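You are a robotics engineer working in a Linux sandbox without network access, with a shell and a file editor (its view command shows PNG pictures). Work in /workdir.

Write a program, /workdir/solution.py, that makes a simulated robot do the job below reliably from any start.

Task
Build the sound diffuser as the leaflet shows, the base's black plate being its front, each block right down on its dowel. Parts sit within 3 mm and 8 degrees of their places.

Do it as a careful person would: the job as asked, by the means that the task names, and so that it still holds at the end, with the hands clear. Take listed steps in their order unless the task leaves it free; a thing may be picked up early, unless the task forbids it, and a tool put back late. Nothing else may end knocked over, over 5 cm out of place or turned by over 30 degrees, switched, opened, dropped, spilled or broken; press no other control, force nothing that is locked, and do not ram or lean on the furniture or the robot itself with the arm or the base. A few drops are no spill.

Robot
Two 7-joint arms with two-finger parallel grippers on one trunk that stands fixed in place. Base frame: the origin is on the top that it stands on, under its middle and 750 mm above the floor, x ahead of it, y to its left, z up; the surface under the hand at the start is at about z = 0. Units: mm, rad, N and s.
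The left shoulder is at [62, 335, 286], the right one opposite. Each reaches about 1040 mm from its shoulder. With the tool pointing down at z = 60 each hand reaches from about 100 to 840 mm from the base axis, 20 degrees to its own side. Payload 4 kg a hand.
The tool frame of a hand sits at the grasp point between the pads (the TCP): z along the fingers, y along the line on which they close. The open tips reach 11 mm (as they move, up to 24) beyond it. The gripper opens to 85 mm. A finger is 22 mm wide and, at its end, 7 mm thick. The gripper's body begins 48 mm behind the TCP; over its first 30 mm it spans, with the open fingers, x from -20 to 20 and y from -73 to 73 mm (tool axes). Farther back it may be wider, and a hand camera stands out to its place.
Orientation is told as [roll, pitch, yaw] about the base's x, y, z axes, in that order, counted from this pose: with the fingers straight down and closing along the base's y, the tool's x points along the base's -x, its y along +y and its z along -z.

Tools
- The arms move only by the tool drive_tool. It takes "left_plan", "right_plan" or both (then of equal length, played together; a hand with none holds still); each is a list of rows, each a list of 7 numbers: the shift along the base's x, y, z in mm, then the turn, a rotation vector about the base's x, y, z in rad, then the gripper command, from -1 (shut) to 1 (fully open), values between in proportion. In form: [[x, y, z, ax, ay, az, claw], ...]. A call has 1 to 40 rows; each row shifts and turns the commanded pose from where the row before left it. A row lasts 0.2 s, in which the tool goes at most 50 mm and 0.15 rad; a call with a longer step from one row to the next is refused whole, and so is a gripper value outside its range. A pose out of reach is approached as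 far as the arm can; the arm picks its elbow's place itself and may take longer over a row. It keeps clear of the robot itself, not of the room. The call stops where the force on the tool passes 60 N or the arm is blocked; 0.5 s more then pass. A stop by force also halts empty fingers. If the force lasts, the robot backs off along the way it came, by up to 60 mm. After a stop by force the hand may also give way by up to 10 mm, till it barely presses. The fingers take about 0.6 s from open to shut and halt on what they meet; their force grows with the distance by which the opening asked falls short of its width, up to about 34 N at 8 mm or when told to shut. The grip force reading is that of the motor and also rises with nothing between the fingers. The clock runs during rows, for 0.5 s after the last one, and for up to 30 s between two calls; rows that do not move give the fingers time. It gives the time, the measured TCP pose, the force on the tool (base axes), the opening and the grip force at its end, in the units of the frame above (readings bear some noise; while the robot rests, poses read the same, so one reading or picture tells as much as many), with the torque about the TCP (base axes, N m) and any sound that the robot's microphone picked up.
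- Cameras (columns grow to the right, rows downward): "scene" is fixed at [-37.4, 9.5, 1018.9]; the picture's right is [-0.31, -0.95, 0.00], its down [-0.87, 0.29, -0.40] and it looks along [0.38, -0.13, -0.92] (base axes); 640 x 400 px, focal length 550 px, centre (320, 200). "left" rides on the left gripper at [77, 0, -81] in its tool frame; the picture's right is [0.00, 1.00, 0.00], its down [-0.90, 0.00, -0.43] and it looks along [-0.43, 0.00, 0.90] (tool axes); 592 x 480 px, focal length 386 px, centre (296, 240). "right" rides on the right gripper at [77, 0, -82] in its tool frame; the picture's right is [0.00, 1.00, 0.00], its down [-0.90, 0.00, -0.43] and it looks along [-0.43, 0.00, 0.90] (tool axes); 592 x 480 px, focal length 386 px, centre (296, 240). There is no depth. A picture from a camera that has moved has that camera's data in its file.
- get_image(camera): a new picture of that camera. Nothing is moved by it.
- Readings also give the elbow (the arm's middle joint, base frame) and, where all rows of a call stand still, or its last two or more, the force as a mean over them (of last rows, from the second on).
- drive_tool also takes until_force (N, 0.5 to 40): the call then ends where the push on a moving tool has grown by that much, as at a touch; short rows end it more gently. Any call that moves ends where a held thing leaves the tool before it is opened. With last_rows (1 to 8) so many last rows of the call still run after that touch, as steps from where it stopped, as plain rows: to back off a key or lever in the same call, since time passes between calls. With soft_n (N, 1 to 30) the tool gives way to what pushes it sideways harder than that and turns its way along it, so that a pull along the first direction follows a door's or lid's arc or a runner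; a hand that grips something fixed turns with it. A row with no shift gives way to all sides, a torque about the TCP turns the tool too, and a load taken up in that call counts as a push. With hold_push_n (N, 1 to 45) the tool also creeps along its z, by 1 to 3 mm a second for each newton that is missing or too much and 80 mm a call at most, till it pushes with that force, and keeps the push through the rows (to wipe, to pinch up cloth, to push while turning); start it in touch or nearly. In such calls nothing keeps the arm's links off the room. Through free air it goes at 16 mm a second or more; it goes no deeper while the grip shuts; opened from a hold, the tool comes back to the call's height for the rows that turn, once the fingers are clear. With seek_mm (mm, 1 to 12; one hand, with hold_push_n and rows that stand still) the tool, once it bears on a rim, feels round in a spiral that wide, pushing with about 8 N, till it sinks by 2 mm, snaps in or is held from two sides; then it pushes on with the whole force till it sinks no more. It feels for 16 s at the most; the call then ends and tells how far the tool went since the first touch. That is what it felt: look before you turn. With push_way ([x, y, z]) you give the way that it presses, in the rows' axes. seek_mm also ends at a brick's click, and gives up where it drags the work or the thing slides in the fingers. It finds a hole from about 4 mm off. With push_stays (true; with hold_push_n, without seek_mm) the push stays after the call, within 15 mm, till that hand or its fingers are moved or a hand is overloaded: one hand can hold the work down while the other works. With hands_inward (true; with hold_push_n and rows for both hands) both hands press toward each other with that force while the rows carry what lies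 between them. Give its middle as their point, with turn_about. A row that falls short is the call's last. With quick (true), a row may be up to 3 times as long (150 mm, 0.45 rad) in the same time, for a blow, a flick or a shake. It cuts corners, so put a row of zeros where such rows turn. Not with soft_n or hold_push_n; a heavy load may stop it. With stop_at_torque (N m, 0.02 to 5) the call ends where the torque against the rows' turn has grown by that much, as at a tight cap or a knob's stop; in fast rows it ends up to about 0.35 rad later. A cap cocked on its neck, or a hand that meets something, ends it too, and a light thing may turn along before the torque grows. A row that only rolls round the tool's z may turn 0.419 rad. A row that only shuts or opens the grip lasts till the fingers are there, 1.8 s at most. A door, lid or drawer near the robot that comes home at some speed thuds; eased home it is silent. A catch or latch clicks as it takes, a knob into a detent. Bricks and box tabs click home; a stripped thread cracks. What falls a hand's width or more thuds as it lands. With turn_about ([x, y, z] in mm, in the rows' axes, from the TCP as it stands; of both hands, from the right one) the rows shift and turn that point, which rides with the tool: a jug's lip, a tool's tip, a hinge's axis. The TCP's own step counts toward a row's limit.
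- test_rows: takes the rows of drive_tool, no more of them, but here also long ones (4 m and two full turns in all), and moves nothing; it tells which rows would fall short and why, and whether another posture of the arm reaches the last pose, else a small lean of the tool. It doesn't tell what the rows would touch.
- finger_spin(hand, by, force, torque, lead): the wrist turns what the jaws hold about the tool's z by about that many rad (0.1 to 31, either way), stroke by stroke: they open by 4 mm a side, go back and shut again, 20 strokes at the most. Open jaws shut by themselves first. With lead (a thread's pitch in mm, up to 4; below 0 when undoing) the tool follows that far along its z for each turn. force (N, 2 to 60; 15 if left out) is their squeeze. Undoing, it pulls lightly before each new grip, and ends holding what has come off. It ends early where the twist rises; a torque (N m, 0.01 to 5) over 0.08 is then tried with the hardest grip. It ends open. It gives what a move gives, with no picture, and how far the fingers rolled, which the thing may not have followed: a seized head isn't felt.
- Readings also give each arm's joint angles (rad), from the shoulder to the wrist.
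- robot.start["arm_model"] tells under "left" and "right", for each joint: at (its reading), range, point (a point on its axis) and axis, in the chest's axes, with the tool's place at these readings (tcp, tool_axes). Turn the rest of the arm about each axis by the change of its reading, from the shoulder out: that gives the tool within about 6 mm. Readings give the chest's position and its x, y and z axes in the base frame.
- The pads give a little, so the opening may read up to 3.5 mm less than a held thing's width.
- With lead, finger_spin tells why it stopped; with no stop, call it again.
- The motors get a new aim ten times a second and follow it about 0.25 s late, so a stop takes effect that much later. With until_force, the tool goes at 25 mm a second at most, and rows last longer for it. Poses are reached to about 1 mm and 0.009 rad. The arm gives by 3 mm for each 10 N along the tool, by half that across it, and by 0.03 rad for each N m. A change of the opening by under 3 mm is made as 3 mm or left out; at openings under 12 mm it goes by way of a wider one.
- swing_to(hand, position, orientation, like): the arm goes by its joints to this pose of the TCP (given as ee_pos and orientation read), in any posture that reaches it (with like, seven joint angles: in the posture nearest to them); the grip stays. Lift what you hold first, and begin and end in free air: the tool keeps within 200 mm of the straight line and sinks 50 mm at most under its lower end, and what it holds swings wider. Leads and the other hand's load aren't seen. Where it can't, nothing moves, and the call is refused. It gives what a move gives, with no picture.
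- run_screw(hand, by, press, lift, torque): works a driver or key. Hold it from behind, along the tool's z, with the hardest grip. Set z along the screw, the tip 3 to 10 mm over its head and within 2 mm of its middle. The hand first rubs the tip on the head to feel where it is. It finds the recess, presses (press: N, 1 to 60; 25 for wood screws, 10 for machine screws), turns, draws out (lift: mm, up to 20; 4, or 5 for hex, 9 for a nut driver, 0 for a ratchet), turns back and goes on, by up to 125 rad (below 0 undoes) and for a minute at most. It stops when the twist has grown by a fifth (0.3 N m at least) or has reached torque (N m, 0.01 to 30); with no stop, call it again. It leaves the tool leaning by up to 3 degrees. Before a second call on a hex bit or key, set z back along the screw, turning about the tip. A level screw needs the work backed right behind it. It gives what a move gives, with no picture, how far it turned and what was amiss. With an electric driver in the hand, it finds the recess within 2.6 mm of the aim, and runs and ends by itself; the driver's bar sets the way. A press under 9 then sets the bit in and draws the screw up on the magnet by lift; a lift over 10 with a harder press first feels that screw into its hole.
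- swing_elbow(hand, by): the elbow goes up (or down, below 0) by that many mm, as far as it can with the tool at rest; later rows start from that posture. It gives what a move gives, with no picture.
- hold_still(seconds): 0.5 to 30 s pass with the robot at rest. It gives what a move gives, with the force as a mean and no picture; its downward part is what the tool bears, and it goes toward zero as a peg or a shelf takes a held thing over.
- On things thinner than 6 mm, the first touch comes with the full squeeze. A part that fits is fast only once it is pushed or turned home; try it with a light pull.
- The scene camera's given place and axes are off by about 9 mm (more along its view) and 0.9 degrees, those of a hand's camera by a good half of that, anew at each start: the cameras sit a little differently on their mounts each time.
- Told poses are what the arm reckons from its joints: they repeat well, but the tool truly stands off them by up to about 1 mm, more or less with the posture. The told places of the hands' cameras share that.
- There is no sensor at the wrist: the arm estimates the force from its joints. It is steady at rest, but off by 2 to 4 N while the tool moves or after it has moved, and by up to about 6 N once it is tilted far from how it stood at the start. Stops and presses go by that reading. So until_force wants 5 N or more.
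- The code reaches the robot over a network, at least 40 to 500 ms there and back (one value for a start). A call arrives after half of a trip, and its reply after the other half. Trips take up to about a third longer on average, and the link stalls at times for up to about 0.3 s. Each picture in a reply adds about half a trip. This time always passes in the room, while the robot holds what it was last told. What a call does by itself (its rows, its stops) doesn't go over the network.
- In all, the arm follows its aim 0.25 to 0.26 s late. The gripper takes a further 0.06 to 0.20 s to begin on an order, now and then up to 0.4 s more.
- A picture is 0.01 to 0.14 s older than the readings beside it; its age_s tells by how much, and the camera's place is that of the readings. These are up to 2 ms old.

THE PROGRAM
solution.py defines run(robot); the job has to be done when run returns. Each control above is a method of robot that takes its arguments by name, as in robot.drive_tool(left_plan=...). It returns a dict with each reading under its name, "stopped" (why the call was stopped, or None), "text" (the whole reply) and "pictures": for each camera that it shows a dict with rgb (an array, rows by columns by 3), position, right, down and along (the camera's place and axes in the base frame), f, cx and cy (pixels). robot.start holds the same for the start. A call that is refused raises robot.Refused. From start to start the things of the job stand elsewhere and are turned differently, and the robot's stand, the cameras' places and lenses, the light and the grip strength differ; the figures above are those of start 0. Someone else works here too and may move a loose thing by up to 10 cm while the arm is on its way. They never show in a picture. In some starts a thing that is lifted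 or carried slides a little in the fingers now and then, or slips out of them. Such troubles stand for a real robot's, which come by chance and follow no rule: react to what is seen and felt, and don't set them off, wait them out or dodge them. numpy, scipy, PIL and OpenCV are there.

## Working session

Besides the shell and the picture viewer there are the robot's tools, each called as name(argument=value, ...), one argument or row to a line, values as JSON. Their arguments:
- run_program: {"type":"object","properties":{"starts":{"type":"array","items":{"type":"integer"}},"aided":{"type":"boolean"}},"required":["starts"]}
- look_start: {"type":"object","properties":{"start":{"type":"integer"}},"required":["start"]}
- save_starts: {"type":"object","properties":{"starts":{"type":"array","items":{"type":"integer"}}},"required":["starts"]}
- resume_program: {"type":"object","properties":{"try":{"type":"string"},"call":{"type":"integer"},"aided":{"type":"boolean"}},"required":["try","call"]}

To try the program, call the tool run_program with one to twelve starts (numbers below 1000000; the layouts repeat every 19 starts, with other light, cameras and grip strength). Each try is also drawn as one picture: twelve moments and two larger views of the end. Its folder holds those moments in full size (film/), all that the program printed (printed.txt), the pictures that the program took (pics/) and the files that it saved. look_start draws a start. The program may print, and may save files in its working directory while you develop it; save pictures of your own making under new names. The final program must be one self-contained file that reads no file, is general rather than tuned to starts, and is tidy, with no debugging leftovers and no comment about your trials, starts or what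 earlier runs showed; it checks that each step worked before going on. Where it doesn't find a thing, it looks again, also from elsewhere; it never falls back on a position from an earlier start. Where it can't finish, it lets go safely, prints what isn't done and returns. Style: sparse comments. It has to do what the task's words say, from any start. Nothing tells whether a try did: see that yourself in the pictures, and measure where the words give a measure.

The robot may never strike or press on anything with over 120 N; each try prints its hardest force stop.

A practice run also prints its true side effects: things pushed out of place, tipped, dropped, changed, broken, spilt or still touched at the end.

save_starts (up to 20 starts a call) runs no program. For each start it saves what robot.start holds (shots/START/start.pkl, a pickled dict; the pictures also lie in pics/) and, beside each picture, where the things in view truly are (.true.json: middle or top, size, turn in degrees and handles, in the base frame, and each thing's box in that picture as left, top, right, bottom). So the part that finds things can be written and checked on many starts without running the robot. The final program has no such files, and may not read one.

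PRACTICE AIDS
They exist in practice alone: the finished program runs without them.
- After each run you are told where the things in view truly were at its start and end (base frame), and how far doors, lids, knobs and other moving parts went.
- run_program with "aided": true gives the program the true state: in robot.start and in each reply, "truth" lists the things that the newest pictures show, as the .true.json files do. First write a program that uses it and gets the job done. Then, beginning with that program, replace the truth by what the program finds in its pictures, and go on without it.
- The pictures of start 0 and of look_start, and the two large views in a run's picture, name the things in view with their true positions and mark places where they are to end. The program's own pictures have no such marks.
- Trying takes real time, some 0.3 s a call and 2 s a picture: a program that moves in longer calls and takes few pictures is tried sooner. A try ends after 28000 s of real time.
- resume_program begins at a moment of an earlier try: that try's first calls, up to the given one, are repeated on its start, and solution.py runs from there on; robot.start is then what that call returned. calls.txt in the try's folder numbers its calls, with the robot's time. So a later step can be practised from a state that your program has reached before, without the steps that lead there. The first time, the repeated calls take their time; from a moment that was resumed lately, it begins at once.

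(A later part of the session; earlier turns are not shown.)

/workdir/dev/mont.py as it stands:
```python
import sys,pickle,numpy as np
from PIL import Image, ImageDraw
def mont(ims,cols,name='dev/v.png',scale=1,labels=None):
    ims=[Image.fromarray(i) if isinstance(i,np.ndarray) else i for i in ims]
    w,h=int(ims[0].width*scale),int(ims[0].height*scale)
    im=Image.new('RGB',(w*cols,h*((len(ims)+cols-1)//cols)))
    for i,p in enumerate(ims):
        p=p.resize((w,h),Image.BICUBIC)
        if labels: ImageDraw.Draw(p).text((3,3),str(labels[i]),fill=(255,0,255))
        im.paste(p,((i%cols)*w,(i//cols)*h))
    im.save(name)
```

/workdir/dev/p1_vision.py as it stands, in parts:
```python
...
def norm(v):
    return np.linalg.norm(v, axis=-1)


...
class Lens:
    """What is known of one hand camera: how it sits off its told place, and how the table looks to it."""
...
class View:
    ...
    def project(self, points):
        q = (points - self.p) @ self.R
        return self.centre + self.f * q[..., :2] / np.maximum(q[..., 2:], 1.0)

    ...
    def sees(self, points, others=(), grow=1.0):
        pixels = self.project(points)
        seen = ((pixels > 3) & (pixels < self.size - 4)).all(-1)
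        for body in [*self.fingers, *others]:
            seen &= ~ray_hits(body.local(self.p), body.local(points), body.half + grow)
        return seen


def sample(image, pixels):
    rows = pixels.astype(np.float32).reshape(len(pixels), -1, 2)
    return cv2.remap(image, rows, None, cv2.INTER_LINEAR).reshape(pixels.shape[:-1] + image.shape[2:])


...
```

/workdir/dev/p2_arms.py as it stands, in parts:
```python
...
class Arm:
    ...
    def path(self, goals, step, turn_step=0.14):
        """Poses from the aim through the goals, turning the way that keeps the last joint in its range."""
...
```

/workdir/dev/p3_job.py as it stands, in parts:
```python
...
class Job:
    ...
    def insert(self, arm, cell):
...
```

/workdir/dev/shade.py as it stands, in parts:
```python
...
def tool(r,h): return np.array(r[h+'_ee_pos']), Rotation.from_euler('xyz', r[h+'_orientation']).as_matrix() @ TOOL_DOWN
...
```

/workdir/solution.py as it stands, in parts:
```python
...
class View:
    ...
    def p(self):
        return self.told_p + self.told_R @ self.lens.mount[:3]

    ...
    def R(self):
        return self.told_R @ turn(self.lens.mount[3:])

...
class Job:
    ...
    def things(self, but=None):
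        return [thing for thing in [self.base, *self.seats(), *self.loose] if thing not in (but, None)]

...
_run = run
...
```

```bash
cd /workdir && cat dev/p3_job.py
```

```text
# ---------------------------------------------------------------- the job

SMALL_TILTS, LARGE_TILTS = (0, 7, -7, 14, -14, 21, -21), (35, -35, 45, -45, 55, -55)
IN_HAND = np.array([3.0, 0.8, 3.0, 0.3 * DEG, 4 * DEG, 0.3 * DEG])
SLID = np.array([6.0, 0.5, 6.0, 0.0, 10 * DEG, 0.0])
CUBE_TURNS = Rotation.create_group("O").as_matrix()
Move = collections.namedtuple("Move", "cost arm block grasp opening target")


def tipped(block):
    """0 for a block with its hole down, 1 for one on its side, 2 for one on its head."""
    return round(np.arccos(np.clip(block.R[2, 2], -1, 1)) / (np.pi / 2))


def gripping_room(block, grasp, opening, others):
    return min(clearance(grasp, opening, others, 11.0), clearance(grasp, NARROW, [block]) + 2)


class Job:
    def __init__(self, robot):
        link = Link(robot)
        self.left, self.right = self.arms = Arm(link, "left"), Arm(link, "right")
        self.active = self.left
        self.base, self.plan = None, None
        self.loose, self.placed = [], {}
        self.views, self.origin = [], None

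    def seats(self):
        return [seat(self.base, cell, colour) for cell, colour in self.placed.items()]

    def things(self, but=None):
        return [thing for thing in [self.base, *self.seats(), *self.loose] if thing not in (but, None)]

    def obstacles(self, but=None):
        dowels = [Body(seat(self.base, cell, "white").p * [1, 1, 0], self.base.R, [3, 3, DOWEL_Z])
                  for cell in CELLS if cell not in self.placed]
        return self.things(but) + dowels

    def missing(self, colour):
        have = [*self.placed.values(), *(block.colour for block in self.loose)]
        return list(self.plan.values()).count(colour) - have.count(colour)

    # ---- getting about

    def travel(self, arm, goal):
        """Goes to the goal over the top of whatever stands between."""
        poses = arm.path([goal], 20.0)
        z = headroom(poses, hand_skin(READY if arm.held else OPEN)[::2], self.things(), 15) + 15
        if arm.held:
            z = max(z, headroom(poses, arm.held.world(skin(arm.held.half, 10)), self.things(), 18) + 12)
        goals = [goal]
        if goal[0][2] < z - 0.5:
            goals.insert(0, at_height(goal, z))
        if arm.aim[0][2] < z - 0.5:
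            goals.insert(0, at_height(arm.aim, z))
        arm.go(*goals)

    def park(self, arm):
        if not arm.parked:
            self.travel(arm, pose_at(PARKING * [1, arm.side, 1], np.pi))
            arm.parked = True

    def use(self, arm):
        self.park(self.right if arm is self.left else self.left)
        self.active = arm

    def look_from(self, arm, pose):
        self.use(arm)
        arm.opening = SHUT if arm.held else OPEN
        self.travel(arm, pose)
        return arm.look()

    def views_of(self, point, directions, lean=0.3):
        """Pictures of a place, with the camera standing off it in each of these directions that an arm reaches."""
        views = []
        for direction in directions:
            for arm, spin in itertools.product(sorted(self.arms, key=lambda a: a is not self.active), (0, 0.5, -0.5)):
                way = about_z(direction)[:, 0]
                camera = point + 250 * (np.sin(lean) * way + np.cos(lean) * UP)
                pose = pose_at(camera, direction + np.pi + spin, max(0.0, 0.45 - lean))
                pose[0][:] -= pose[1] @ [77, 0, -82]
                pose[0][2] = max(pose[0][2], 175)
                if arm.reaches(pose, 60):
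                    self.use(arm)
                    if arm.can_go(pose):
                        views.append(self.look_from(arm, pose))
                        break
        return views

    # ---- finding things

    def survey(self, arm, x=290):
        """Pictures of the arm's side of the table."""
        places = (-110, 60, 240) if arm is self.left else (-370, -200)
        return [self.look_from(arm, pose_at([x, y, 300], np.pi - arm.side * np.pi / 2, 20 * DEG)) for y in places]

    def calibrate(self, arm):
        """Finds the base from several sides, which also tells how the camera sits on the hand."""
        for x in (290, 340, 250, 290):
            arm.lens.mount[:] = 0
            views = self.survey(arm, x)
            sights = [sight for sight in map(find_base, views) if sight]
            if not sights:
                continue
            middle = sights[0][0].p[:2]
            for quarter in (1, 2, 0) if arm is self.left else (3, 4, 2):
                pose = pose_at([*middle, 170], quarter * np.pi / 2)
                if arm.can_go(pose):
                    sights += filter(None, [find_base(self.look_from(arm, pose))])
            base = start = self.flat(sights[-1][0])
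            for tolerance in (50, 15, 5, 2):
                base = solve([s[1] for s in sights], base, start, spread_of(20, 0.3, 0.03, 10), np.eye(3), tolerance, arm.lens)
            misses = [np.median(np.abs(marks.misses(base))) for _, marks in sights]
            note("calibrated", arm.name, arm.lens.mount, misses, base)
            if len(sights) >= 3 and max(misses) < 0.7:
                self.base = self.flat(base)
                return views
        raise Trouble("the base was not found")

    @staticmethod
    def flat(base):
        return base.at([*base.p[:2], BASE_HALF[2]], about_z(base.yaw))

    def read_plan(self):
        for z, y in itertools.product((330, 280), (-150, -210, -90, -30, -270)):
            self.plan = read_leaflet(self.look_from(self.left, pose_at([410, y, z], 0.0)))
            if self.plan:
                return
        raise Trouble("the leaflet could not be read")

    def track_base(self, views, held=()):
        base, support, _ = edge_fit(views, self.base, spread_of(2, 0.4, 0.05, 1), [*self.seats(), *self.loose, *held])
        note("track base", base, support)
        for view in views if support < 0.75 else ():
            sight = find_base(view, held)
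            if sight:
                base, support = sight[0], 1.0
                note("base found", base)
                break
        if support >= 0.75:
            self.base = self.flat(base)
        return support >= 0.75

    def take_stock(self, views):
        """Brings the known blocks up to date with these pictures; tells whether all are accounted for."""
        self.views = views
        for block in list(self.loose):
            others = self.things(block)
            showing = [view for view in views if view.sees(block.corners(), others).mean() > 0.45]
            if showing:
                seen, merit = borne_out(showing, block, spread_of(2, 1, 0.5, 3), others)
                if merit < 0.6:
                    note("gone", block, merit)
                    self.loose.remove(block)
        for upright, colour in itertools.product((True, False), reversed(HEIGHTS)):
            for block in find_blocks(views, colour, self.things(), self.missing(colour), upright):
                self.enter(block, views)
        return not any(map(self.missing, HEIGHTS))

    def enter(self, block, views):
        """Lists a block that has been found, once it is known where its hole is."""
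        side = hole_side(views, block, self.things())
        for end in (1, -1):
            if not side:
                axis = block.R[:, 2] * end
                more = self.views_of(block.p, [np.arctan2(axis[1], axis[0])], 0.75 if block.lean > 0.7 else 0.2)
                block = settled(views + more, block, spread_of(2, 2, 3, 3), self.things())[0]
                side = hole_side(more, block, self.things())
        if side > 0:
            block.R = block.R * [1, -1, -1]
        note("enter", block, side, tipped(block))
        for cell in CELLS:
            if self.plan[cell] == block.colour and norm(seat(self.base, cell, block.colour).p - block.p) < 3.5 and not tipped(block):
                self.placed[cell] = block.colour
                return
        if side:
            self.loose.append(block)

    def search(self, point):
        """Looks round a place, then over the whole table, till the base and all blocks are known again."""
        views = self.views_of(np.array([*point[:2], 30.0]), np.array([1, 0, -1, 2]) * np.pi / 2)
        if self.track_base(views) and self.take_stock(views):
            return
        for x in (290, 360, 240):
            wide = [view for arm in sorted(self.arms, key=lambda a: a is not self.active) for view in self.survey(arm, x)]
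            if self.track_base(wide) and self.take_stock(wide + views):
                return
        raise Trouble("not all blocks were found")

    def free_spots(self, near):
        """Bare places on the table, well away from all things."""
        ring = np.vstack([about_z(a)[:, 0] * r for a in np.arange(12) * np.pi / 6 for r in (12, 26, 40, 54)])
        spots = []
        for spot in itertools.product(range(180, 400, 20), range(-360, 361, 20), [0.0]):
            bare, shown = np.zeros(len(ring), bool), np.zeros(len(ring), bool)
            gap = min(thing.distance(np.add(spot, [0, 0, 20])) for thing in self.things())
            for view in self.views if gap > 45 else ():
                seen = view.sees(spot + ring, self.things())
                tone = sample(view.tone, view.project(spot + ring)[None])[0]
                bare |= seen & (norm(tone[:, :2]) < 0.13)
                shown |= seen
            if shown.all() and bare.all():
                spots.append((norm(spot - near) / 8 - min(gap, 90), np.array(spot)))
        chosen = []
        for _, spot in sorted(spots, key=lambda item: item[0]):
            if len(chosen) < 4 and all(norm(spot - other) > 55 for other in chosen):
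                chosen.append(spot)
        note("spots", chosen)
        return chosen

    # ---- choosing a move

    def seat_targets(self, cell):
        target = seat(self.base, cell, self.plan[cell])
        return [target.at(target.p, target.R @ about_z(k * np.pi / 2)) for k in range(4)]

    def table_targets(self, block, spots, tip):
        turns = [about_z(yaw) @ R for R in CUBE_TURNS for yaw in (0, np.pi / 4) if tipped(block.at(block.p, R)) == tip]
        return [block.at(spot + UP * (np.abs(R[2]) @ block.half), R) for spot in spots for R in turns]

    def can_place(self, arm, held, target, others):
        place = tool_for(held, target)
        return (abs(place[1][2, 1]) < 0.1 and slant(place) < 58 * DEG and arm.reaches(place)
                and arm.reaches(raised(place, 100)) and clearance(place, NARROW, others, 3.0) > 1.5)

    def moves(self, blocks, targets, tilts, tight, ignoring=None):
        """Ways to take one of the blocks to one of the targets, the best ones first."""
        drafts = []
        for block in blocks:
            for cost, grasp in grasps(block, tilts, tight):
                held = held_as(block, grasp)
                for arm in self.arms:
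                    if not (arm.reaches(grasp) and arm.reaches(raised(grasp, 100))):
                        continue
                    for target in targets:
                        place = tool_for(held, target)
                        if abs(place[1][2, 1]) < 0.1 and slant(place) < 58 * DEG:
                            twists = arm.twist(grasp), arm.twist(place)
                            effort = abs(twists[0]) / 2 + abs(twists[1]) + abs(twists[0] - twists[1]) / 2
                            effort += 2 * (arm is not self.active) + norm(block.p - target.p) / 200 + 8 * slant(place)
                            drafts.append(Move(cost + effort, arm, block, grasp, None, target))
        openings = {}
        for move in sorted(drafts, key=lambda move: move.cost):
            others = [o for o in self.obstacles(move.block) if o is not ignoring]
            if id(move.grasp) not in openings:
                needs = ((READY, 4.0), (NARROW, 1.5)) if tight else ((READY, 4.0),)
                openings[id(move.grasp)] = next((width for width, need in needs
                                                 if gripping_room(move.block, move.grasp, width, others) > need), None)
            opening = openings[id(move.grasp)]
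            if opening and self.can_place(move.arm, held_as(move.block, move.grasp), move.target, others):
                yield move._replace(opening=opening)

    def choose(self, blocks, targets, tilts):
        """The best move that the robot says it can make, or None."""
        for tight in (False, True):
            moves = list(itertools.islice(self.moves(blocks, targets, tilts, tight), 14))
            for move in sorted(moves, key=lambda move: move.arm is not moves[0].arm):
                self.use(move.arm)
                place = tool_for(held_as(move.block, move.grasp), move.target)
                z = max(move.grasp[0][2], place[0][2]) + 90
                if move.arm.can_go(at_height(move.grasp, z), move.grasp, at_height(move.grasp, z), at_height(place, z), place):
                    note("move", move.arm.name, move.block, "to", move.target.p, "cost", move.cost, heading(move.grasp[1]) / DEG,
                         heading(place[1]) / DEG, slant(move.grasp) / DEG, slant(place) / DEG, move.opening, tight)
                    return move
                note("no go", move.arm.link.readings["text"])
        return None

    # ---- handling a block

    def confirm(self, arm, block):
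        """Refits a block that is about to be taken."""
        lean = 0.3 if block.lean < 3 * DEG else 2
        view, others = arm.look(), self.things(block)
        if view.sees(block.world(skin(block.half, 10)), others, 3).mean() < 0.4:
            return note("hidden")
        seen, merit = borne_out([view], block, spread_of(3, 1, lean, 4), others, reach=4)
        note("confirm", seen, seen.p - block.p, merit)
        if merit < 0.7 or norm(seen.p - block.p) > 7:
            self.loose.remove(block)
            raise Trouble("a block was not where it had been")
        block.p, block.R = seen.p, seen.R

    def pick(self, move):
        arm, block = move.arm, move.block
        held, way = held_as(block, move.grasp), downward(move.grasp[1][:, 1])
        arm.aim, arm.opening = arm.pose, move.opening
        run_in = move.grasp[0] - 30 * way, move.grasp[1]
        z = headroom([run_in], hand_skin(move.opening), self.things(), 12) + 15
        self.travel(arm, at_height(run_in, max(z, run_in[0][2] + 20)))
        self.confirm(arm, block)
        p, R = tool_for(held, block)
        arm.go(at_height((p - 30 * way, R), arm.aim[0][2]))
        if (way[2] > -0.99 and arm.touch(p - 30 * way)) or arm.touch(p):
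            self.loose.remove(block)
            raise Trouble("the fingers met something")
        self.confirm(arm, block)
        arm.grip(SHUT)
        note("gripped", arm.width)
        self.loose.remove(block)
        if abs(arm.width - SIDE) > 3.5:
            raise Trouble("the grip missed")
        arm.held, self.origin = held_as(block, arm.pose), block
        arm.held.p[1] = 0

    def sight(self, arm):
        """A picture, and the held block as it shows there."""
        view, tool = arm.look(), arm.pose
        guess = carried(arm.held, tool)
        starts = guess, search_near([view], guess, SLID, self.things(), tool[1])
        block, merit = max((borne_out([view], start, IN_HAND, [], tool[1]) for start in starts), key=lambda fit: fit[1])
        held = held_as(block, tool)
        note("sight", held.p - arm.held.p, turn_of(held.R @ arm.held.R.T) / DEG, merit, block)
        if merit < 0.6:
            raise Trouble("the held block could not be made out")
        arm.held = held
        return view, block

    def fetch_base(self, arm):
        """Finds the base again with a block in the hand."""
        middle = self.base.p[:2]
        for shift in ([0, 0], [0, 70], [0, -70], [70, 0], [-50, 0]):
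            pose = pose_at([*middle + shift, 290], heading(arm.aim[1]), 15 * DEG)
            if arm.reaches(pose) and self.track_base([self.look_from(arm, pose)], [carried(arm.held, pose)]):
                return
        raise Trouble("the base was not found")

    def line_up(self, arm, cell):
        """Holds the block over its dowel by sight; gives the aim's height at which it will be home."""
        colour = self.plan[cell]
        for _ in range(6):
            targets = sorted(self.seat_targets(cell), key=lambda t: abs(arm.twist(tool_for(arm.held, t)) - self.wanted_twist))
            target = next((t for t in targets if self.can_place(arm, arm.held, t, self.obstacles())), None)
            if not target:
                raise Trouble("the block sits badly in the fingers")
            place = tool_for(arm.held, target)
            z = max(headroom([place], shape, self.things(), 18) + 12
                    for shape in (arm.held.world(skin(arm.held.half, 10)), hand_skin(READY)))
            if norm(place[0][:2] - arm.aim[0][:2]) > 6 or arm.aim[0][2] < z - 9:
                self.travel(arm, at_height(place, z))
            view, block = self.sight(arm)
            base, support, marks = edge_fit([view], self.base, spread_of(2, 0.4, 0.05, 1), [*self.things(self.base), block])
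            note("base", base, support, len(marks[0].points))
            if support < 0.7:
                self.fetch_base(arm)
                continue
            self.base = self.flat(base)
            target = min(self.seat_targets(cell), key=lambda t: norm(turn_of(t.R @ target.R.T)))
            place = tool_for(held_as(block, arm.aim), target)
            shift, swing = norm(target.p[:2] - block.p[:2]), norm(turn_of(target.R @ block.R.T))
            note("shift", shift, swing / DEG)
            if shift < 6 and swing < 4 * DEG:
                arm.go(at_height(place, max(arm.aim[0][2] - 3, z - 6)))
                if shift < 0.9 and swing < 1.2 * DEG:
                    break
            else:
                self.travel(arm, at_height(place, z))
        else:
            if shift > 2.5:
                raise Trouble("the block could not be lined up")
        return place[0][2]

    def insert(self, arm, cell):
        for _ in range(3):
            home = self.line_up(arm, cell)
            below = at_height(arm.aim, home - 5)[0]
            touched = arm.touch(below)
            note("lowered", cell, touched, arm.aim[0][2] - home, arm.reading("ft_force"))
            if arm.aim[0][2] > home + 3.5:
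                _, block = self.sight(arm)
                if norm(block.p[:2] - seat(self.base, cell, block.colour).p[:2]) < 3.5:
                    arm.feel_in()
                    touched = arm.touch(at_height(arm.aim, home - 5)[0])
                    note("felt", touched, arm.aim[0][2] - home)
            if touched and arm.aim[0][2] < home + 3.5:
                break
        else:
            raise Trouble("a block did not go down")
        self.let_go(arm, NARROW)
        if not self.is_seated([arm.look()], cell):
            raise Trouble("a block was not seen on its dowel")
        self.placed[cell] = self.plan[cell]

    def is_seated(self, views, cell):
        target = seat(self.base, cell, self.plan[cell])
        others = [thing for thing in self.things() if norm(thing.p - target.p) > 1]
        seen, merit = borne_out(views, target, spread_of(1.5, 3, 0.5, 2), others)
        note("seated", cell, seen.p - target.p, wrap(seen.yaw - target.yaw) / DEG, merit)
        return merit > 0.6 and norm(seen.p[:2] - target.p[:2]) < 2.5 and abs(seen.p[2] - target.p[2]) < 4.5

    def let_go(self, arm, opening):
        arm.grip(opening)
        arm.go(raised(arm.aim, 55))

    def set_down(self, arm, target):
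        place = tool_for(arm.held, target)
        self.travel(arm, raised(place, 25))
        self.sight(arm)
        place = tool_for(arm.held, target)
        arm.go(raised(place, 15))
        arm.touch(raised(place, -6)[0])
        note("set down", arm.aim[0] - place[0])
        if arm.aim[0][2] > place[0][2] + 8:
            raise Trouble("something was in the way of a block")
        self.let_go(arm, NARROW + 4)
        self.loose.append(target)

    def put_aside(self, arm):
        """Frees a hand that still holds a block."""
        arm.go(at_height(arm.aim, max(arm.aim[0][2], self.base.top + 100 + arm.held.half[2] * 2)))
        spots = self.free_spots(arm.aim[0])
        targets = [target for tip in range(3) for target in self.table_targets(arm.held, spots, tip)]
        targets.sort(key=lambda t: slant(tool_for(arm.held, t)) * 3 + abs(arm.twist(tool_for(arm.held, t))))
        if self.origin.bottom < 10 and self.origin.lean < 3 * DEG:
            targets.insert(0, self.origin)
        for target in targets:
            if self.can_place(arm, arm.held, target, self.obstacles()):
                return self.set_down(arm, target)
        raise Trouble("no place was found to put a block down")

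    # ---- the whole job

    def rearrange(self, blocks):
        """Brings one of the blocks a step nearer to standing free: stands it up, moves it, or clears its neighbour."""
        self.views = [view for arm in sorted(self.arms, key=lambda a: a is self.active) for view in self.survey(arm)]
        for block in blocks:
            spots, tip = self.free_spots(block.p), tipped(block)
            neighbours = sorted((b for b in self.loose if b is not block and norm(b.p - block.p) < 110),
                                key=lambda b: norm(b.p[:2] - block.p[:2]))
            steps = [(block, tip - 1, LARGE_TILTS + SMALL_TILTS)] if tip else []
            steps += [(b, tipped(b), SMALL_TILTS) for b in (block, *neighbours)]
            for subject, new_tip, tilts in steps:
                move = self.choose([subject], self.table_targets(subject, spots, new_tip), tilts)
                if move:
                    self.pick(move)
                    return self.set_down(move.arm, move.target)
        raise Trouble("no way was found to take a block")

    def advance(self):
        cell = min((cell for cell in CELLS if cell not in self.placed), key=lambda cell: HEIGHTS[self.plan[cell]])
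        blocks = [block for block in self.loose if block.colour == self.plan[cell]]
        strays = [block for block in self.loose if tipped(block) or block.bottom > 12]
        if strays:
            blocks = [block for block in strays if block in blocks]
        move = self.choose([block for block in blocks if not tipped(block)], self.seat_targets(cell), SMALL_TILTS)
        if not move:
            return self.rearrange(strays or blocks)
        self.wanted_twist = move.arm.twist(tool_for(held_as(move.block, move.grasp), move.target))
        self.pick(move)
        self.insert(move.arm, cell)

    def recover(self):
        arm = self.active
        place = arm.pose[0]
        if arm.held:
            self.put_aside(arm)
        else:
            if arm.opening < NARROW:
                arm.grip(NARROW)
            arm.go(at_height(arm.aim, max(arm.aim[0][2], 180)))
        self.search(place)

    def build(self):
        views = self.calibrate(self.left)
        self.read_plan()
        views += self.calibrate(self.right)
        if not self.take_stock(views):
            self.search(self.base.p)
        troubles, upset = 0, False
        for _ in range(60):
            if len(self.placed) == len(CELLS):
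                break
            try:
                if upset:
                    self.recover()
                upset = False
                if len(self.placed) < len(CELLS):
                    self.advance()
            except Trouble as trouble:
                note("TROUBLE", trouble)
                troubles, upset = troubles + 1, True
                if troubles > 5:
                    raise
        for arm in self.arms:
            self.park(arm)


def run(robot):
    job = Job(robot)
    try:
        job.build()
    except Trouble as trouble:
        print(f"Not finished: {trouble}")
```

```bash
cd /workdir && ls runs | tail -30 && cat dev/shade.py dev/pics.py dev/sum.py && ls shots | head -50 && du -sh runs shots && df -h . | tail -1 && nproc
```

```text
006_start0
006_start1
006_start10
006_start11
006_start2
006_start3
006_start4
006_start5
006_start6
006_start7
006_start8
006_start9
007_start0
008_start1
008_start2
008_start3
008_start4
008_start5
008_start6
009_start5
010_start2
010_start5
011_start10
011_start14
011_start17
011_start22
011_start25
011_start5
011_start7
011_start8
import sys,pickle; sys.path.insert(0,'dev'); sys.path.insert(0,'.')
from mont import mont
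from solution import *
def tool(r,h): return np.array(r[h+'_ee_pos']), Rotation.from_euler('xyz', r[h+'_orientation']).as_matrix() @ TOOL_DOWN
_C={}
def views(run,idx):
    if run not in _C: _C[run]=pickle.load(open(f'runs/{run}/log.pkl','rb'))
    st,L=_C[run]; lens={'left':Lens(),'right':Lens()}; last=st; out={}
    P=[i for i,l in enumerate(L) if l[0]=='get_image']; idx=[max(p for p in P if p<=i) for i in idx]
    for i,(n,k,r) in enumerate(L):
        if n=='drive_tool': last=r
        if n=='get_image':
            h=k['camera']
            if i in idx or lens[h].table is None:
                v=View(r['pictures'][h],lens[h],tool(last,h),last[h+'_gripper_width']); v.rgb=r['pictures'][h]['rgb']; v.truth=r.get('truth'); out[i]=v
    return [out[i] for i in idx]
COL={'red':(255,0,0),'blue':(0,80,255),'yellow':(255,220,0),'wood':(140,80,20),'white':(255,255,255)}
def paint(v): return np.clip(sum(v.shade[c][...,None]*np.array(COL[c]) for c in COL)*v.free[...,None]+(~v.free)[...,None]*np.array([0,60,0]),0,255).astype(np.uint8)
if __name__=='__main__':
    ims=[];lab=[]
    for a in sys.argv[1:]:
        run,idx=a.split(':'); idx=[int(i) for i in idx.split(',')]
        for i,v in zip(idx,views(run,idx)): ims+=[v.rgb,paint(v)]; lab+=[f'{run} {i}','']
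    mont(ims,4,scale=0.65,labels=lab)
import sys,pickle; sys.path.insert(0,'dev')
from mont import mont
ims=[];lab=[];C={}
for a in sys.argv[2:]:
    run,idx=a.split(':')
    if run not in C: C[run]=pickle.load(open(f'runs/{run}/log.pkl','rb'))[1]
    L=C[run]; P=[i for i,l in enumerate(L) if l[0]=='get_image']
    for j in idx.split(','):
        j=int(j); i=P[j] if j<0 else max(p for p in P if p<=j)
        ims.append(L[i][2]['pictures'][L[i][1]['camera']]['rgb']); lab.append(f'{run} {i}')
cols=int(sys.argv[1]); mont(ims,cols,scale=1 if cols<=2 else 0.8 if cols==3 else 0.6,labels=lab)
import sys,glob,re
for d in sorted(glob.glob(f'runs/{sys.argv[1]}_start*'),key=lambda d:int(d.split('start')[1])):
    try: T=open(d+'/notes.txt').read().split('\n')
    except FileNotFoundError: print(d,'no notes'); continue
    n=lambda w: sum(1 for l in T if re.search(w,l))
    print('==',d,'seated',n(r'\] seated'),'felt',n(r'\] felt'),'nogo',n('no go'),'hidden',n('hidden'),open(d+'/printed.txt').read()[-200:].strip())
    for l in T:
        m=re.match(r'\[\d+\] sight \[(.*?)\] \[(.*?)\] (\S+)',l)
        big=m and (max(abs(float(x)) for x in m.group(1).split())>2.5 or max(abs(float(x)) for x in m.group(2).split())>2 or float(m.group(3))<0.8)
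        if big or re.search('TROUBLE|STOP|CRASH|Error|gone|set down|base found|felt',l): print('   ',l[:230])
0
1
10
11
12
13
14
15
16
17
18
2
3
4
5
6
7
8
9
1.4G	runs
66M	shots
/dev/vda        252G  2.8G   79G   4% /
2
```

View /workdir/start0/pics/000_scene.png

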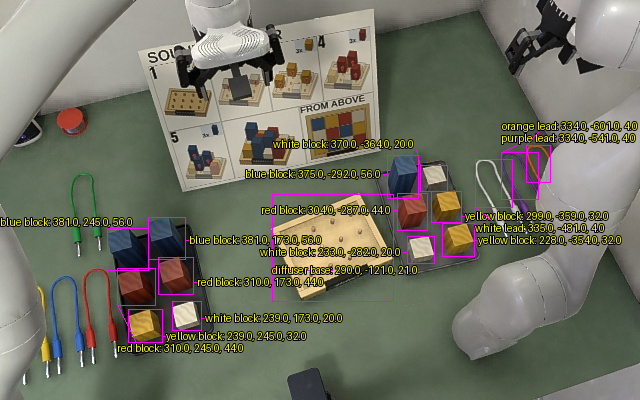

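```bash
cd /workdir && cat dev/mont.py && cat > dev/t2.py <<'E'
import sys,pickle,glob; sys.path.insert(0,'dev'); sys.path.insert(0,'.')
from mont import mont
from PIL import Image
import numpy as np
ims=[np.array(Image.open(glob.glob(f'shots/{i}/pics/*scene.png')[0]).convert('RGB')) for i in range(19)]
mont(ims,5,scale=0.5,labels=[str(i) for i in range(19)])
E
python3 dev/t2.py; cat runs/011_start14/notes.txt | head -40
```

```text
import sys,pickle,numpy as np
from PIL import Image, ImageDraw
def mont(ims,cols,name='dev/v.png',scale=1,labels=None):
    ims=[Image.fromarray(i) if isinstance(i,np.ndarray) else i for i in ims]
    w,h=int(ims[0].width*scale),int(ims[0].height*scale)
    im=Image.new('RGB',(w*cols,h*((len(ims)+cols-1)//cols)))
    for i,p in enumerate(ims):
        p=p.resize((w,h),Image.BICUBIC)
        if labels: ImageDraw.Draw(p).text((3,3),str(labels[i]),fill=(255,0,255))
        im.paste(p,((i%cols)*w,(i//cols)*h))
    im.save(name)
[16] calibrated left [-3.25 -0.97 -2.37 -0.    0.01 -0.01] [0.19 0.18 0.20 0.10] <wood [200.8 -61.1  16.8] yaw -18.3 lean 0.0 err [ 1.  -1.8 -0.2] 0.7 t0>
[32] calibrated right [ 0.12 -0.65 -1.63  0.   -0.01 -0.02] [0.18 0.23 0.09 0.20] <wood [199.6 -60.2  17.1] yaw -18.6 lean 0.0 err [-0.1 -0.9  0.1] 0.4 t0>
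[32]   candidate True <blue [ 307.4 -233.    57.8] yaw 177.2 lean 0.0 err [ 0.4 -0.   1.8] -0.8 t0> 2.47 0.92 3
[32]   candidate True <blue [330.  223.8  59.4] yaw 179.7 lean 0.2 err [-1.   0.8  3.4] -0.3 t0> 1.16 0.74 2
[32]   candidate True <blue [460.8 -10.8  53.8] yaw -78.2 lean 0.4 err [ 129.8 -233.8   -2.2] 11.8 t0> 0.42 0.30 2
[32]   candidate True <blue [457.5 -15.3  54.9] yaw -103.7 lean 0.3 err [150.5 217.7  -1.1] -11.7 t0> 0.43 0.39 3
[32]   candidate True <blue [329.7 295.9  57.8] yaw -89.7 lean 0.3 err [-1.3  0.9  1.8] 0.3 t0> 0.76 0.99 1
[32]   hole 1 1.21 -0.01
[32]   hole 1 1.21 -0.00
[32] enter <blue [ 307.4 -233.    57.8] yaw 177.2 lean 0.0 err [ 0.4 -0.   1.8] -0.8 t0> -1 0
[32]   hole 1 0.86 -0.05
[32]   hole 1 1.27 0.00
[32] enter <blue [330.  223.8  59.4] yaw 179.7 lean 0.2 err [-1.   0.8  3.4] -0.3 t0> -1 0
[32]   hole 1 1.15 -0.01
[32] enter <blue [329.7 295.9  57.8] yaw -89.7 lean 0.3 err [-1.3  0.9  1.8] 0.3 t0> -1 0
[32]   candidate True <red [ 237.2 -235.2   47. ] yaw -179.2 lean 0.1 err [ 1.2 -1.2  3. ] 0.8 t0> 2.19 0.90 3
[32]   candidate True <red [ 456.9 -164.3   41.8] yaw -87.3 lean 0.1 err [220.9  69.7  -2.2] 2.7 t0> 0.56 0.21 3
[32]   candidate True <red [258.  223.4  43. ] yaw 2.5 lean 0.0 err [-2.   0.4 -1. ] -0.5 t0> 1.54 0.81 2
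[32]   candidate True <red [458.7 -31.   43.7] yaw -105.6 lean 0.0 err [222.7 203.   -0.3] -15.6 t0> 0.20 0 2
[32]   candidate True <red [259.1 295.6  44.2] yaw 4.1 lean 0.1 err [-0.9  0.6  0.2] 1.1 t0> 0.84 0.98 1
[32]   hole 1 1.10 -0.07
[32]   hole 1 1.11 -0.08
[32] enter <red [ 237.2 -235.2   47. ] yaw -179.2 lean 0.1 err [ 1.2 -1.2  3. ] 0.8 t0> -1 0
[32]   hole 1 0.83 -0.04
[32]   hole 1 1.17 -0.03
[32] enter <red [258.  223.4  43. ] yaw 2.5 lean 0.0 err [-2.   0.4 -1. ] -0.5 t0> -1 0
[32]   hole 1 1.08 -0.10
[32] enter <red [259.1 295.6  44.2] yaw 4.1 lean 0.1 err [-0.9  0.6  0.2] 1.1 t0> -1 0
[32]   candidate True <yellow [ 474.1 -160.8   29.3] yaw 130.8 lean 0.0 err [237.1 145.2  -2.7] 41.8 t0> 0.19 0 4
[32]   candidate True <yellow [ 239.1 -306.8   33.4] yaw 178.8 lean 0.2 err [ 2.1 -0.8  1.4] -0.2 t0> 2.22 0.84 3
[32]   candidate True <yellow [ 168.3 -309.5   33.9] yaw -86.1 lean 0.2 err [ 2.3 -1.5  1.9] 0.9 t0> 1.75 0.82 3
[32]   candidate True <yellow [186.5 295.6  29.9] yaw -177.9 lean 0.1 err [-2.5  0.6 -2.1] 0.1 t0> 0.83 0.84 2
[32]   hole 1 0.92 -0.01
[32]   hole 1 1.09 0.06
[32] enter <yellow [ 239.1 -306.8   33.4] yaw 178.8 lean 0.2 err [ 2.1 -0.8  1.4] -0.2 t0> -1 0
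[32]   hole 1 0.84 0.02
[32]   hole 1 1.00 0.00
[32] enter <yellow [ 168.3 -309.5   33.9] yaw -86.1 lean 0.2 err [ 2.3 -1.5  1.9] 0.9 t0> -1 0
[32]   hole 1 0.94 0.01
[32] enter <yellow [186.5 295.6  29.9] yaw -177.9 lean 0.1 err [-2.5  0.6 -2.1] 0.1 t0> -1 0
```

View /workdir/dev/v.png

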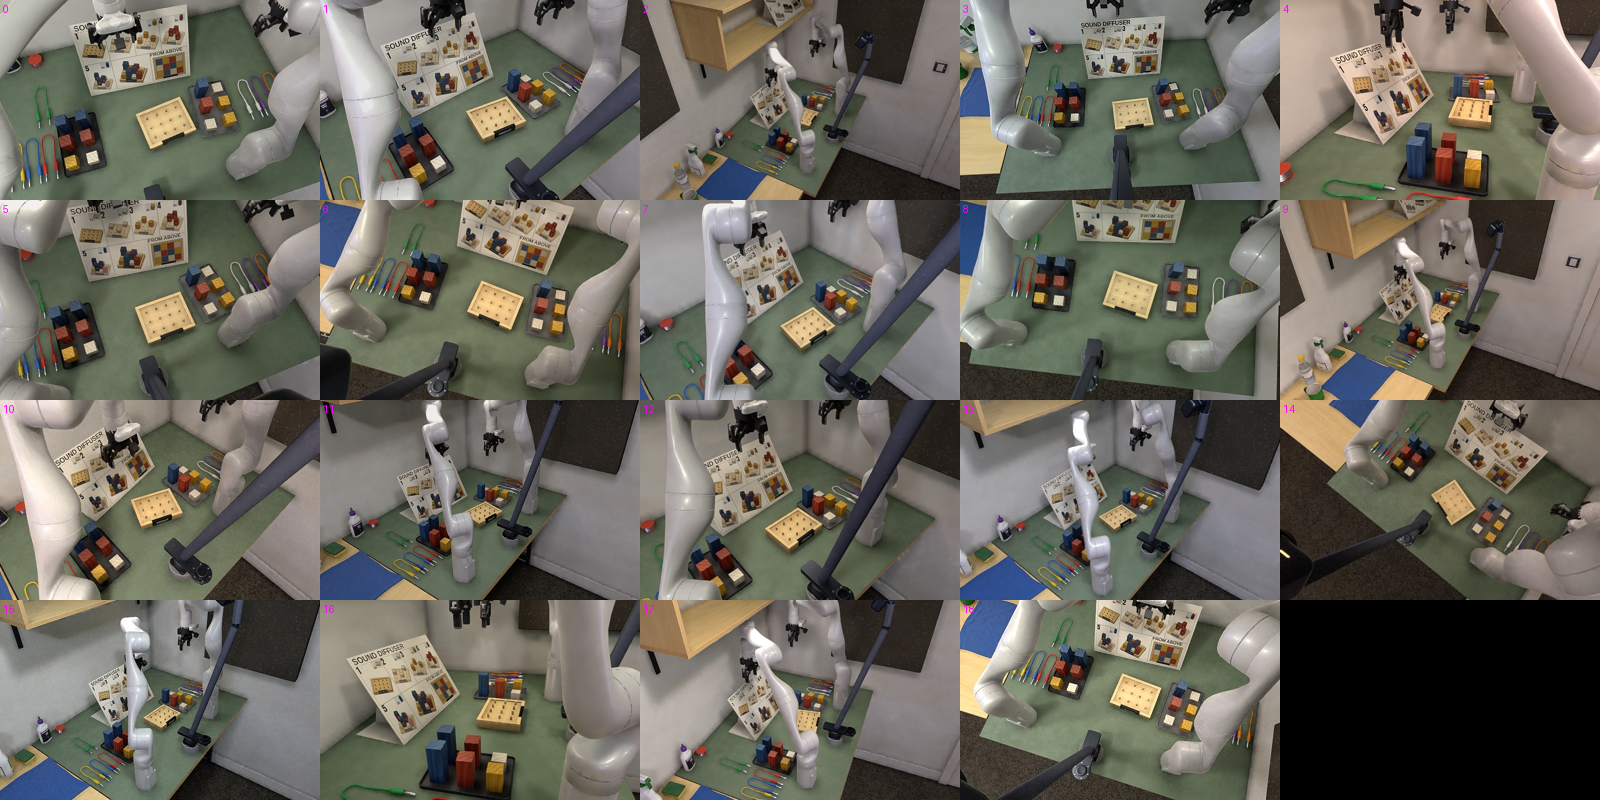

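```bash
cd /workdir && python3 - <<'E'
import pickle
st,L=pickle.load(open('runs/011_start14/log.pkl','rb'))
print([(i,l[1]['camera']) for i,l in enumerate(L) if l[0]=='get_image'][:16])
E
python3 dev/shade.py 011_start14:2,4,6,9,12,16
```

```text
[(2, 'left'), (4, 'left'), (6, 'left'), (9, 'left'), (12, 'left'), (15, 'left'), (17, 'left'), (20, 'right'), (22, 'right'), (25, 'right'), (28, 'right'), (31, 'right'), (34, 'right'), (37, 'right'), (40, 'right'), (43, 'right')]
```

View /workdir/dev/v.png

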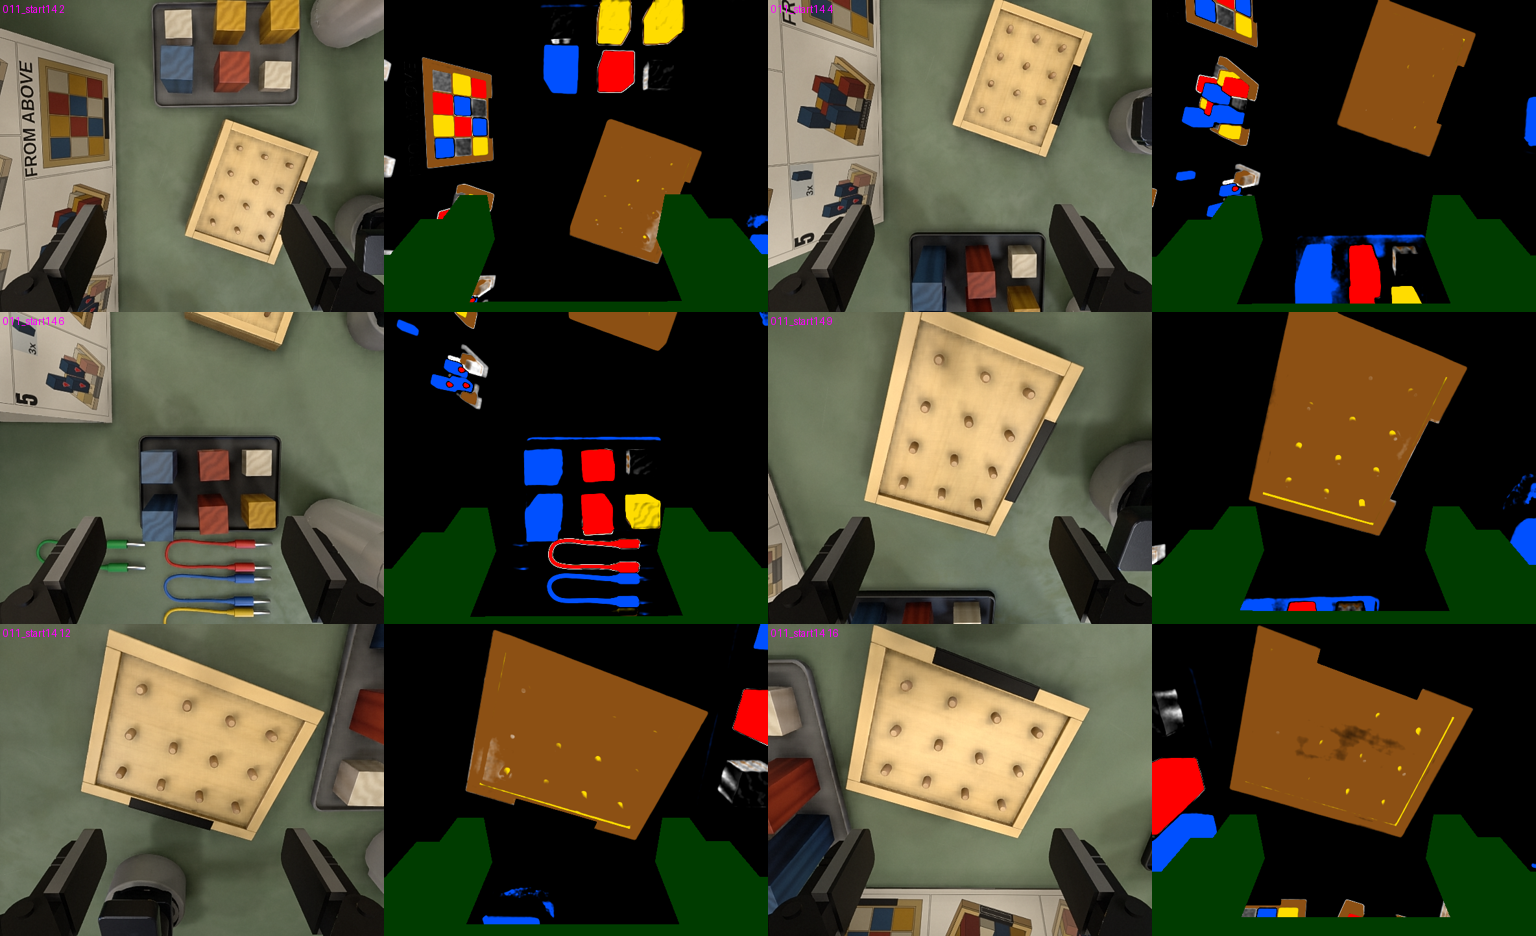

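```bash
cd /workdir && cat > dev/t3.py <<'E'
import sys,pickle,glob; sys.path.insert(0,'dev'); sys.path.insert(0,'.')
from shade import *
SP=np.array(list(itertools.product(range(150,400,12),range(-400,401,12),[0.0])))
for d in sorted(glob.glob('runs/0[01][18]_start*')):
    try: st,L=pickle.load(open(d+'/log.pkl','rb'))
    except Exception: continue
    last=st; res={'left':[], 'right':[]}
    for i,(n,k,r) in enumerate(L[:120]):
        if n=='drive_tool': last=r
        if n=='get_image':
            h=k['camera']; pic=r['pictures'][h]
            if len(res[h])>=8: continue
            v=View(pic,Lens(),tool(last,h),last[h+'_gripper_width'])
            tone=v.tone+v.lens.table
            s=SP[v.sees(SP,grow=3)]
            if len(s)<30: continue
            some=sample(tone.astype(np.float32),v.project(s)[None])[0]
            near=norm(some[:,None,:2]-some[None,:,:2])<0.035
            k=near.sum(1).argmax()
            t=np.median(some[near[k]],0)
            res[h].append(f'{t[0]:+.2f},{t[1]:+.2f},{t[2]:.1f}({near[k].mean():.2f})')
    for h in res: print(d[5:],h[0],' '.join(res[h]))
E
python3 dev/t3.py
```

```text
008_start1 l -0.08,-0.17,5.0(0.50) -0.08,-0.17,4.9(0.48) -0.08,-0.18,4.9(0.58) -0.08,-0.17,4.8(0.35) -0.08,-0.18,4.9(0.42) -0.08,-0.18,4.9(0.36) -0.08,-0.18,4.7(0.36) -0.08,-0.18,4.7(0.25)
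008_start1 r -0.11,-0.15,4.9(0.34) -0.11,-0.15,5.0(0.35) +0.14,-0.31,5.4(0.28) -0.11,-0.15,5.0(0.38) -0.11,-0.14,5.0(0.37) +0.00,+0.01,4.3(0.21) -0.10,-0.17,4.7(0.20) -0.11,-0.17,4.6(0.20)
008_start2 l -0.11,-0.17,4.7(0.47) -0.11,-0.16,4.6(0.47) -0.11,-0.17,4.7(0.57) -0.12,-0.17,4.6(0.41) -0.12,-0.18,4.6(0.39) -0.12,-0.17,4.6(0.37) -0.11,-0.18,4.6(0.37)
008_start2 r -0.06,-0.23,4.7(0.29) -0.06,-0.23,4.7(0.37) +0.20,-0.39,5.2(0.29) -0.06,-0.23,4.7(0.40) -0.06,-0.22,4.7(0.36) +0.05,-0.06,4.3(0.15) -0.05,-0.25,4.5(0.22) -0.06,-0.24,4.6(0.18)
008_start3 l -0.13,-0.17,4.7(0.42) -0.13,-0.18,4.6(0.49) -0.13,-0.18,4.7(0.44) -0.13,-0.17,4.9(0.39) +0.14,-0.33,5.2(0.31) -0.13,-0.19,4.6(0.44) -0.13,-0.18,4.6(0.69)
008_start3 r -0.08,-0.20,4.6(0.32) -0.07,-0.20,4.6(0.36) -0.07,-0.21,4.7(0.29) -0.08,-0.20,4.6(0.47) -0.08,-0.18,4.6(0.33) -0.08,-0.21,4.6(0.37)
008_start4 l -0.07,-0.21,4.8(0.45) -0.07,-0.21,4.8(0.49) -0.07,-0.21,4.8(0.57) -0.07,-0.21,4.7(0.38) -0.07,-0.22,4.6(0.31) -0.07,-0.22,4.8(0.34) -0.07,-0.22,4.8(0.42) +0.07,-0.07,4.2(0.17)
008_start4 r -0.03,-0.20,4.7(0.23) -0.04,-0.20,4.7(0.35) +0.22,-0.36,5.2(0.28) -0.04,-0.20,4.8(0.40) -0.04,-0.18,4.9(0.35) +0.07,-0.03,4.4(0.19) -0.03,-0.20,4.8(0.22) -0.03,-0.20,4.7(0.23)
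008_start5 l -0.10,-0.21,5.1(0.54) -0.09,-0.21,4.9(0.49) -0.10,-0.21,5.1(0.52) -0.10,-0.22,4.9(0.42) -0.10,-0.21,4.8(0.36) -0.10,-0.22,5.0(0.45) -0.10,-0.21,4.9(0.72)
008_start5 r -0.01,-0.25,4.7(0.27) -0.01,-0.25,4.8(0.39) -0.02,-0.26,4.9(0.27) -0.02,-0.26,4.8(0.45) -0.02,-0.24,4.8(0.35) -0.02,-0.23,4.7(0.22) +0.23,-0.40,5.1(0.21) +0.22,-0.38,5.3(0.20)
008_start6 l -0.06,-0.26,4.7(0.49) -0.05,-0.26,4.7(0.46) -0.06,-0.26,4.7(0.55) -0.06,-0.26,4.6(0.33) -0.06,-0.27,4.7(0.40) -0.06,-0.27,4.6(0.36) -0.05,-0.27,4.6(0.33)
008_start6 r -0.07,-0.22,4.8(0.33) -0.08,-0.22,4.7(0.34) +0.18,-0.38,5.1(0.30) -0.08,-0.22,4.8(0.35) -0.08,-0.21,4.9(0.36) +0.04,-0.06,4.4(0.15) -0.07,-0.25,4.4(0.19) -0.07,-0.26,4.4(0.19)
011_start10 l -0.03,-0.23,4.7(0.40) -0.03,-0.23,4.7(0.43) -0.04,-0.23,4.7(0.52) +0.21,-0.37,5.2(0.32) -0.04,-0.26,4.5(0.29) -0.04,-0.24,4.6(0.33) -0.03,-0.23,4.7(0.40) -0.03,-0.22,4.6(0.14)
011_start10 r -0.10,-0.20,4.7(0.26) -0.10,-0.20,4.7(0.32) +0.16,-0.37,5.2(0.31) -0.10,-0.20,4.7(0.33) -0.10,-0.18,4.9(0.27) -0.11,-0.22,4.7(0.30) -0.11,-0.24,4.5(0.19) -0.10,-0.21,4.6(0.21)
011_start14 l -0.07,-0.23,4.8(0.45) -0.07,-0.23,4.8(0.49) -0.07,-0.23,4.8(0.48) -0.07,-0.24,4.8(0.42) +0.18,-0.39,5.2(0.33) -0.07,-0.24,4.8(0.45) -0.07,-0.24,4.7(0.73) -0.07,-0.22,4.8(0.45)
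011_start14 r -0.08,-0.26,4.6(0.39) -0.08,-0.26,4.6(0.37) +0.18,-0.41,5.1(0.29) -0.08,-0.26,4.8(0.44) +0.18,-0.41,5.2(0.30) -0.08,-0.25,4.7(0.40) -0.08,-0.24,4.7(0.40) +0.17,-0.38,5.2(0.41)
011_start17 l -0.02,-0.21,4.7(0.44) -0.02,-0.22,4.8(0.55) -0.02,-0.22,4.6(0.52) -0.02,-0.22,4.7(0.47) +0.24,-0.38,5.3(0.34) -0.02,-0.23,4.7(0.42) -0.02,-0.22,4.7(0.72) +0.21,-0.30,5.2(0.12)
011_start17 r -0.10,-0.17,4.6(0.33) -0.09,-0.17,4.7(0.38) +0.16,-0.33,5.3(0.29) -0.10,-0.18,4.7(0.44) +0.16,-0.33,5.2(0.33) -0.10,-0.19,4.8(0.35) -0.11,-0.19,4.5(0.27) -0.09,-0.17,4.7(0.28)
011_start22 l -0.11,-0.18,4.9(0.45) -0.11,-0.19,4.8(0.50) -0.11,-0.20,4.8(0.46) -0.12,-0.19,4.8(0.42) +0.14,-0.35,5.3(0.33) -0.12,-0.20,4.8(0.49) -0.12,-0.19,4.8(0.71) +0.02,-0.05,4.3(0.17)
011_start22 r -0.11,-0.21,4.6(0.34) -0.11,-0.20,4.7(0.35) -0.11,-0.21,4.6(0.30) -0.11,-0.21,4.8(0.45) -0.11,-0.19,4.7(0.34) -0.12,-0.22,4.7(0.32) -0.12,-0.23,4.6(0.15) -0.11,-0.21,4.6(0.23)
011_start25 l -0.10,-0.15,4.9(0.51) -0.10,-0.15,4.8(0.47) -0.10,-0.15,4.7(0.56) -0.11,-0.14,4.8(0.37) -0.10,-0.16,4.7(0.39) -0.10,-0.16,4.8(0.32) -0.09,-0.16,4.8(0.42) -0.11,-0.16,4.6(0.18)
011_start25 r -0.05,-0.18,4.8(0.34) -0.06,-0.18,4.8(0.37) -0.06,-0.19,4.8(0.27) -0.05,-0.19,4.8(0.39) -0.06,-0.18,4.8(0.44) +0.08,-0.03,4.2(0.19) +0.08,-0.11,4.9(0.28) -0.04,-0.20,4.7(0.21)
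011_start5 l -0.10,-0.21,5.1(0.53) -0.09,-0.21,5.0(0.49) -0.10,-0.21,5.1(0.53) -0.10,-0.22,4.9(0.44) -0.10,-0.21,4.8(0.36) -0.10,-0.22,5.0(0.45) -0.09,-0.21,4.9(0.73) +0.03,-0.07,4.4(0.14)
011_start5 r -0.01,-0.25,4.7(0.27) -0.01,-0.25,4.9(0.39) +0.24,-0.41,5.2(0.29) -0.02,-0.26,4.7(0.45) -0.02,-0.24,4.8(0.35) +0.09,-0.07,4.1(0.15) -0.02,-0.25,4.5(0.19) +0.22,-0.38,5.1(0.18)
011_start7 l -0.09,-0.16,4.9(0.45) -0.09,-0.16,4.9(0.47) -0.09,-0.16,4.8(0.57) -0.09,-0.16,4.8(0.40) -0.09,-0.17,4.8(0.35) -0.09,-0.17,4.9(0.37) -0.09,-0.17,4.8(0.53)
011_start7 r -0.15,-0.12,4.8(0.25) -0.16,-0.12,4.9(0.33) +0.10,-0.28,5.4(0.29) -0.16,-0.12,4.9(0.36) -0.16,-0.11,4.9(0.33) -0.05,+0.06,4.2(0.25) -0.02,-0.05,4.9(0.28) -0.15,-0.13,4.8(0.27)
011_start8 l -0.08,-0.23,4.9(0.50) -0.07,-0.23,4.9(0.44) -0.08,-0.23,4.9(0.54) -0.08,-0.23,4.8(0.38) -0.08,-0.24,4.8(0.43) -0.08,-0.24,4.8(0.41) -0.07,-0.24,4.8(0.41) -0.08,-0.25,4.6(0.17)
011_start8 r -0.09,-0.25,4.8(0.31) -0.10,-0.25,4.8(0.37) +0.16,-0.41,5.3(0.27) -0.10,-0.25,4.8(0.37) -0.10,-0.24,4.8(0.32) +0.01,-0.06,4.2(0.21) +0.07,-0.16,4.6(0.28) -0.09,-0.26,4.7(0.23)
```

```bash
cd /workdir && cp solution.py dev/old011.py && cat > dev/replay.py <<'E'
import sys,pickle,glob,importlib,time; sys.path.insert(0,'dev'); sys.path.insert(0,'.')
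import numpy as np
class End(BaseException): pass
class Fake:
    class Refused(Exception): pass
    def __init__(s,run):
        s.start,s.L=pickle.load(open(f'runs/{run}/log.pkl','rb')); s.i=0; s.pic=None
    def __getattr__(s,name):
        def f(**k):
            if s.i>=len(s.L) or s.L[s.i][0]!=name: raise End(f'{s.i} {name}')
            r=s.L[s.i][2]; s.i+=1
            if name=='get_image': s.pic=r
            return r
        return f
if __name__=='__main__':
    import old011 as S
    out=[]
    orig=S.Job.sight
    def sight(self,arm):
        held=arm.held; things=[(t.p.copy(),t.R.copy(),t.half,t.colour) for t in self.things()]
        try: return orig(self,arm)
        finally:
            out.append(dict(run=run,i=F.i-1,pic=F.pic['pictures'][arm.name],truth=F.pic.get('truth'),mount=arm.lens.mount.copy(),table=arm.lens.table,tool=arm.pose,width=arm.width,held=(held.p,held.R,held.half,held.colour),new=(arm.held.p,arm.held.R),things=things))
    S.Job.sight=sight
    for d in sorted(glob.glob('runs/011_start*')):
        run=d[5:]; F=Fake(run); S.RNG=np.random.default_rng(0); t=time.time()
        try: S._run(F)
        except End as e: print('end',e)
        print(run,F.i,len(F.L),len(out),time.time()-t)
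    pickle.dump(out,open('dev/sights.pkl','wb'))
E
python3 dev/replay.py
```

```text
011_start10 235 235 20 9.50510859489441
Not finished: not all blocks were found
011_start14 77 77 20 14.53532886505127
011_start17 244 244 41 8.83128833770752
011_start22 226 226 64 8.248676538467407
011_start25 231 231 89 7.950392723083496
Not finished: the held block could not be made out
011_start5 179 179 113 10.638548374176025
Not finished: no place was found to put a block down
011_start7 61 61 115 5.663131952285767
011_start8 228 228 138 7.9883692264556885
```

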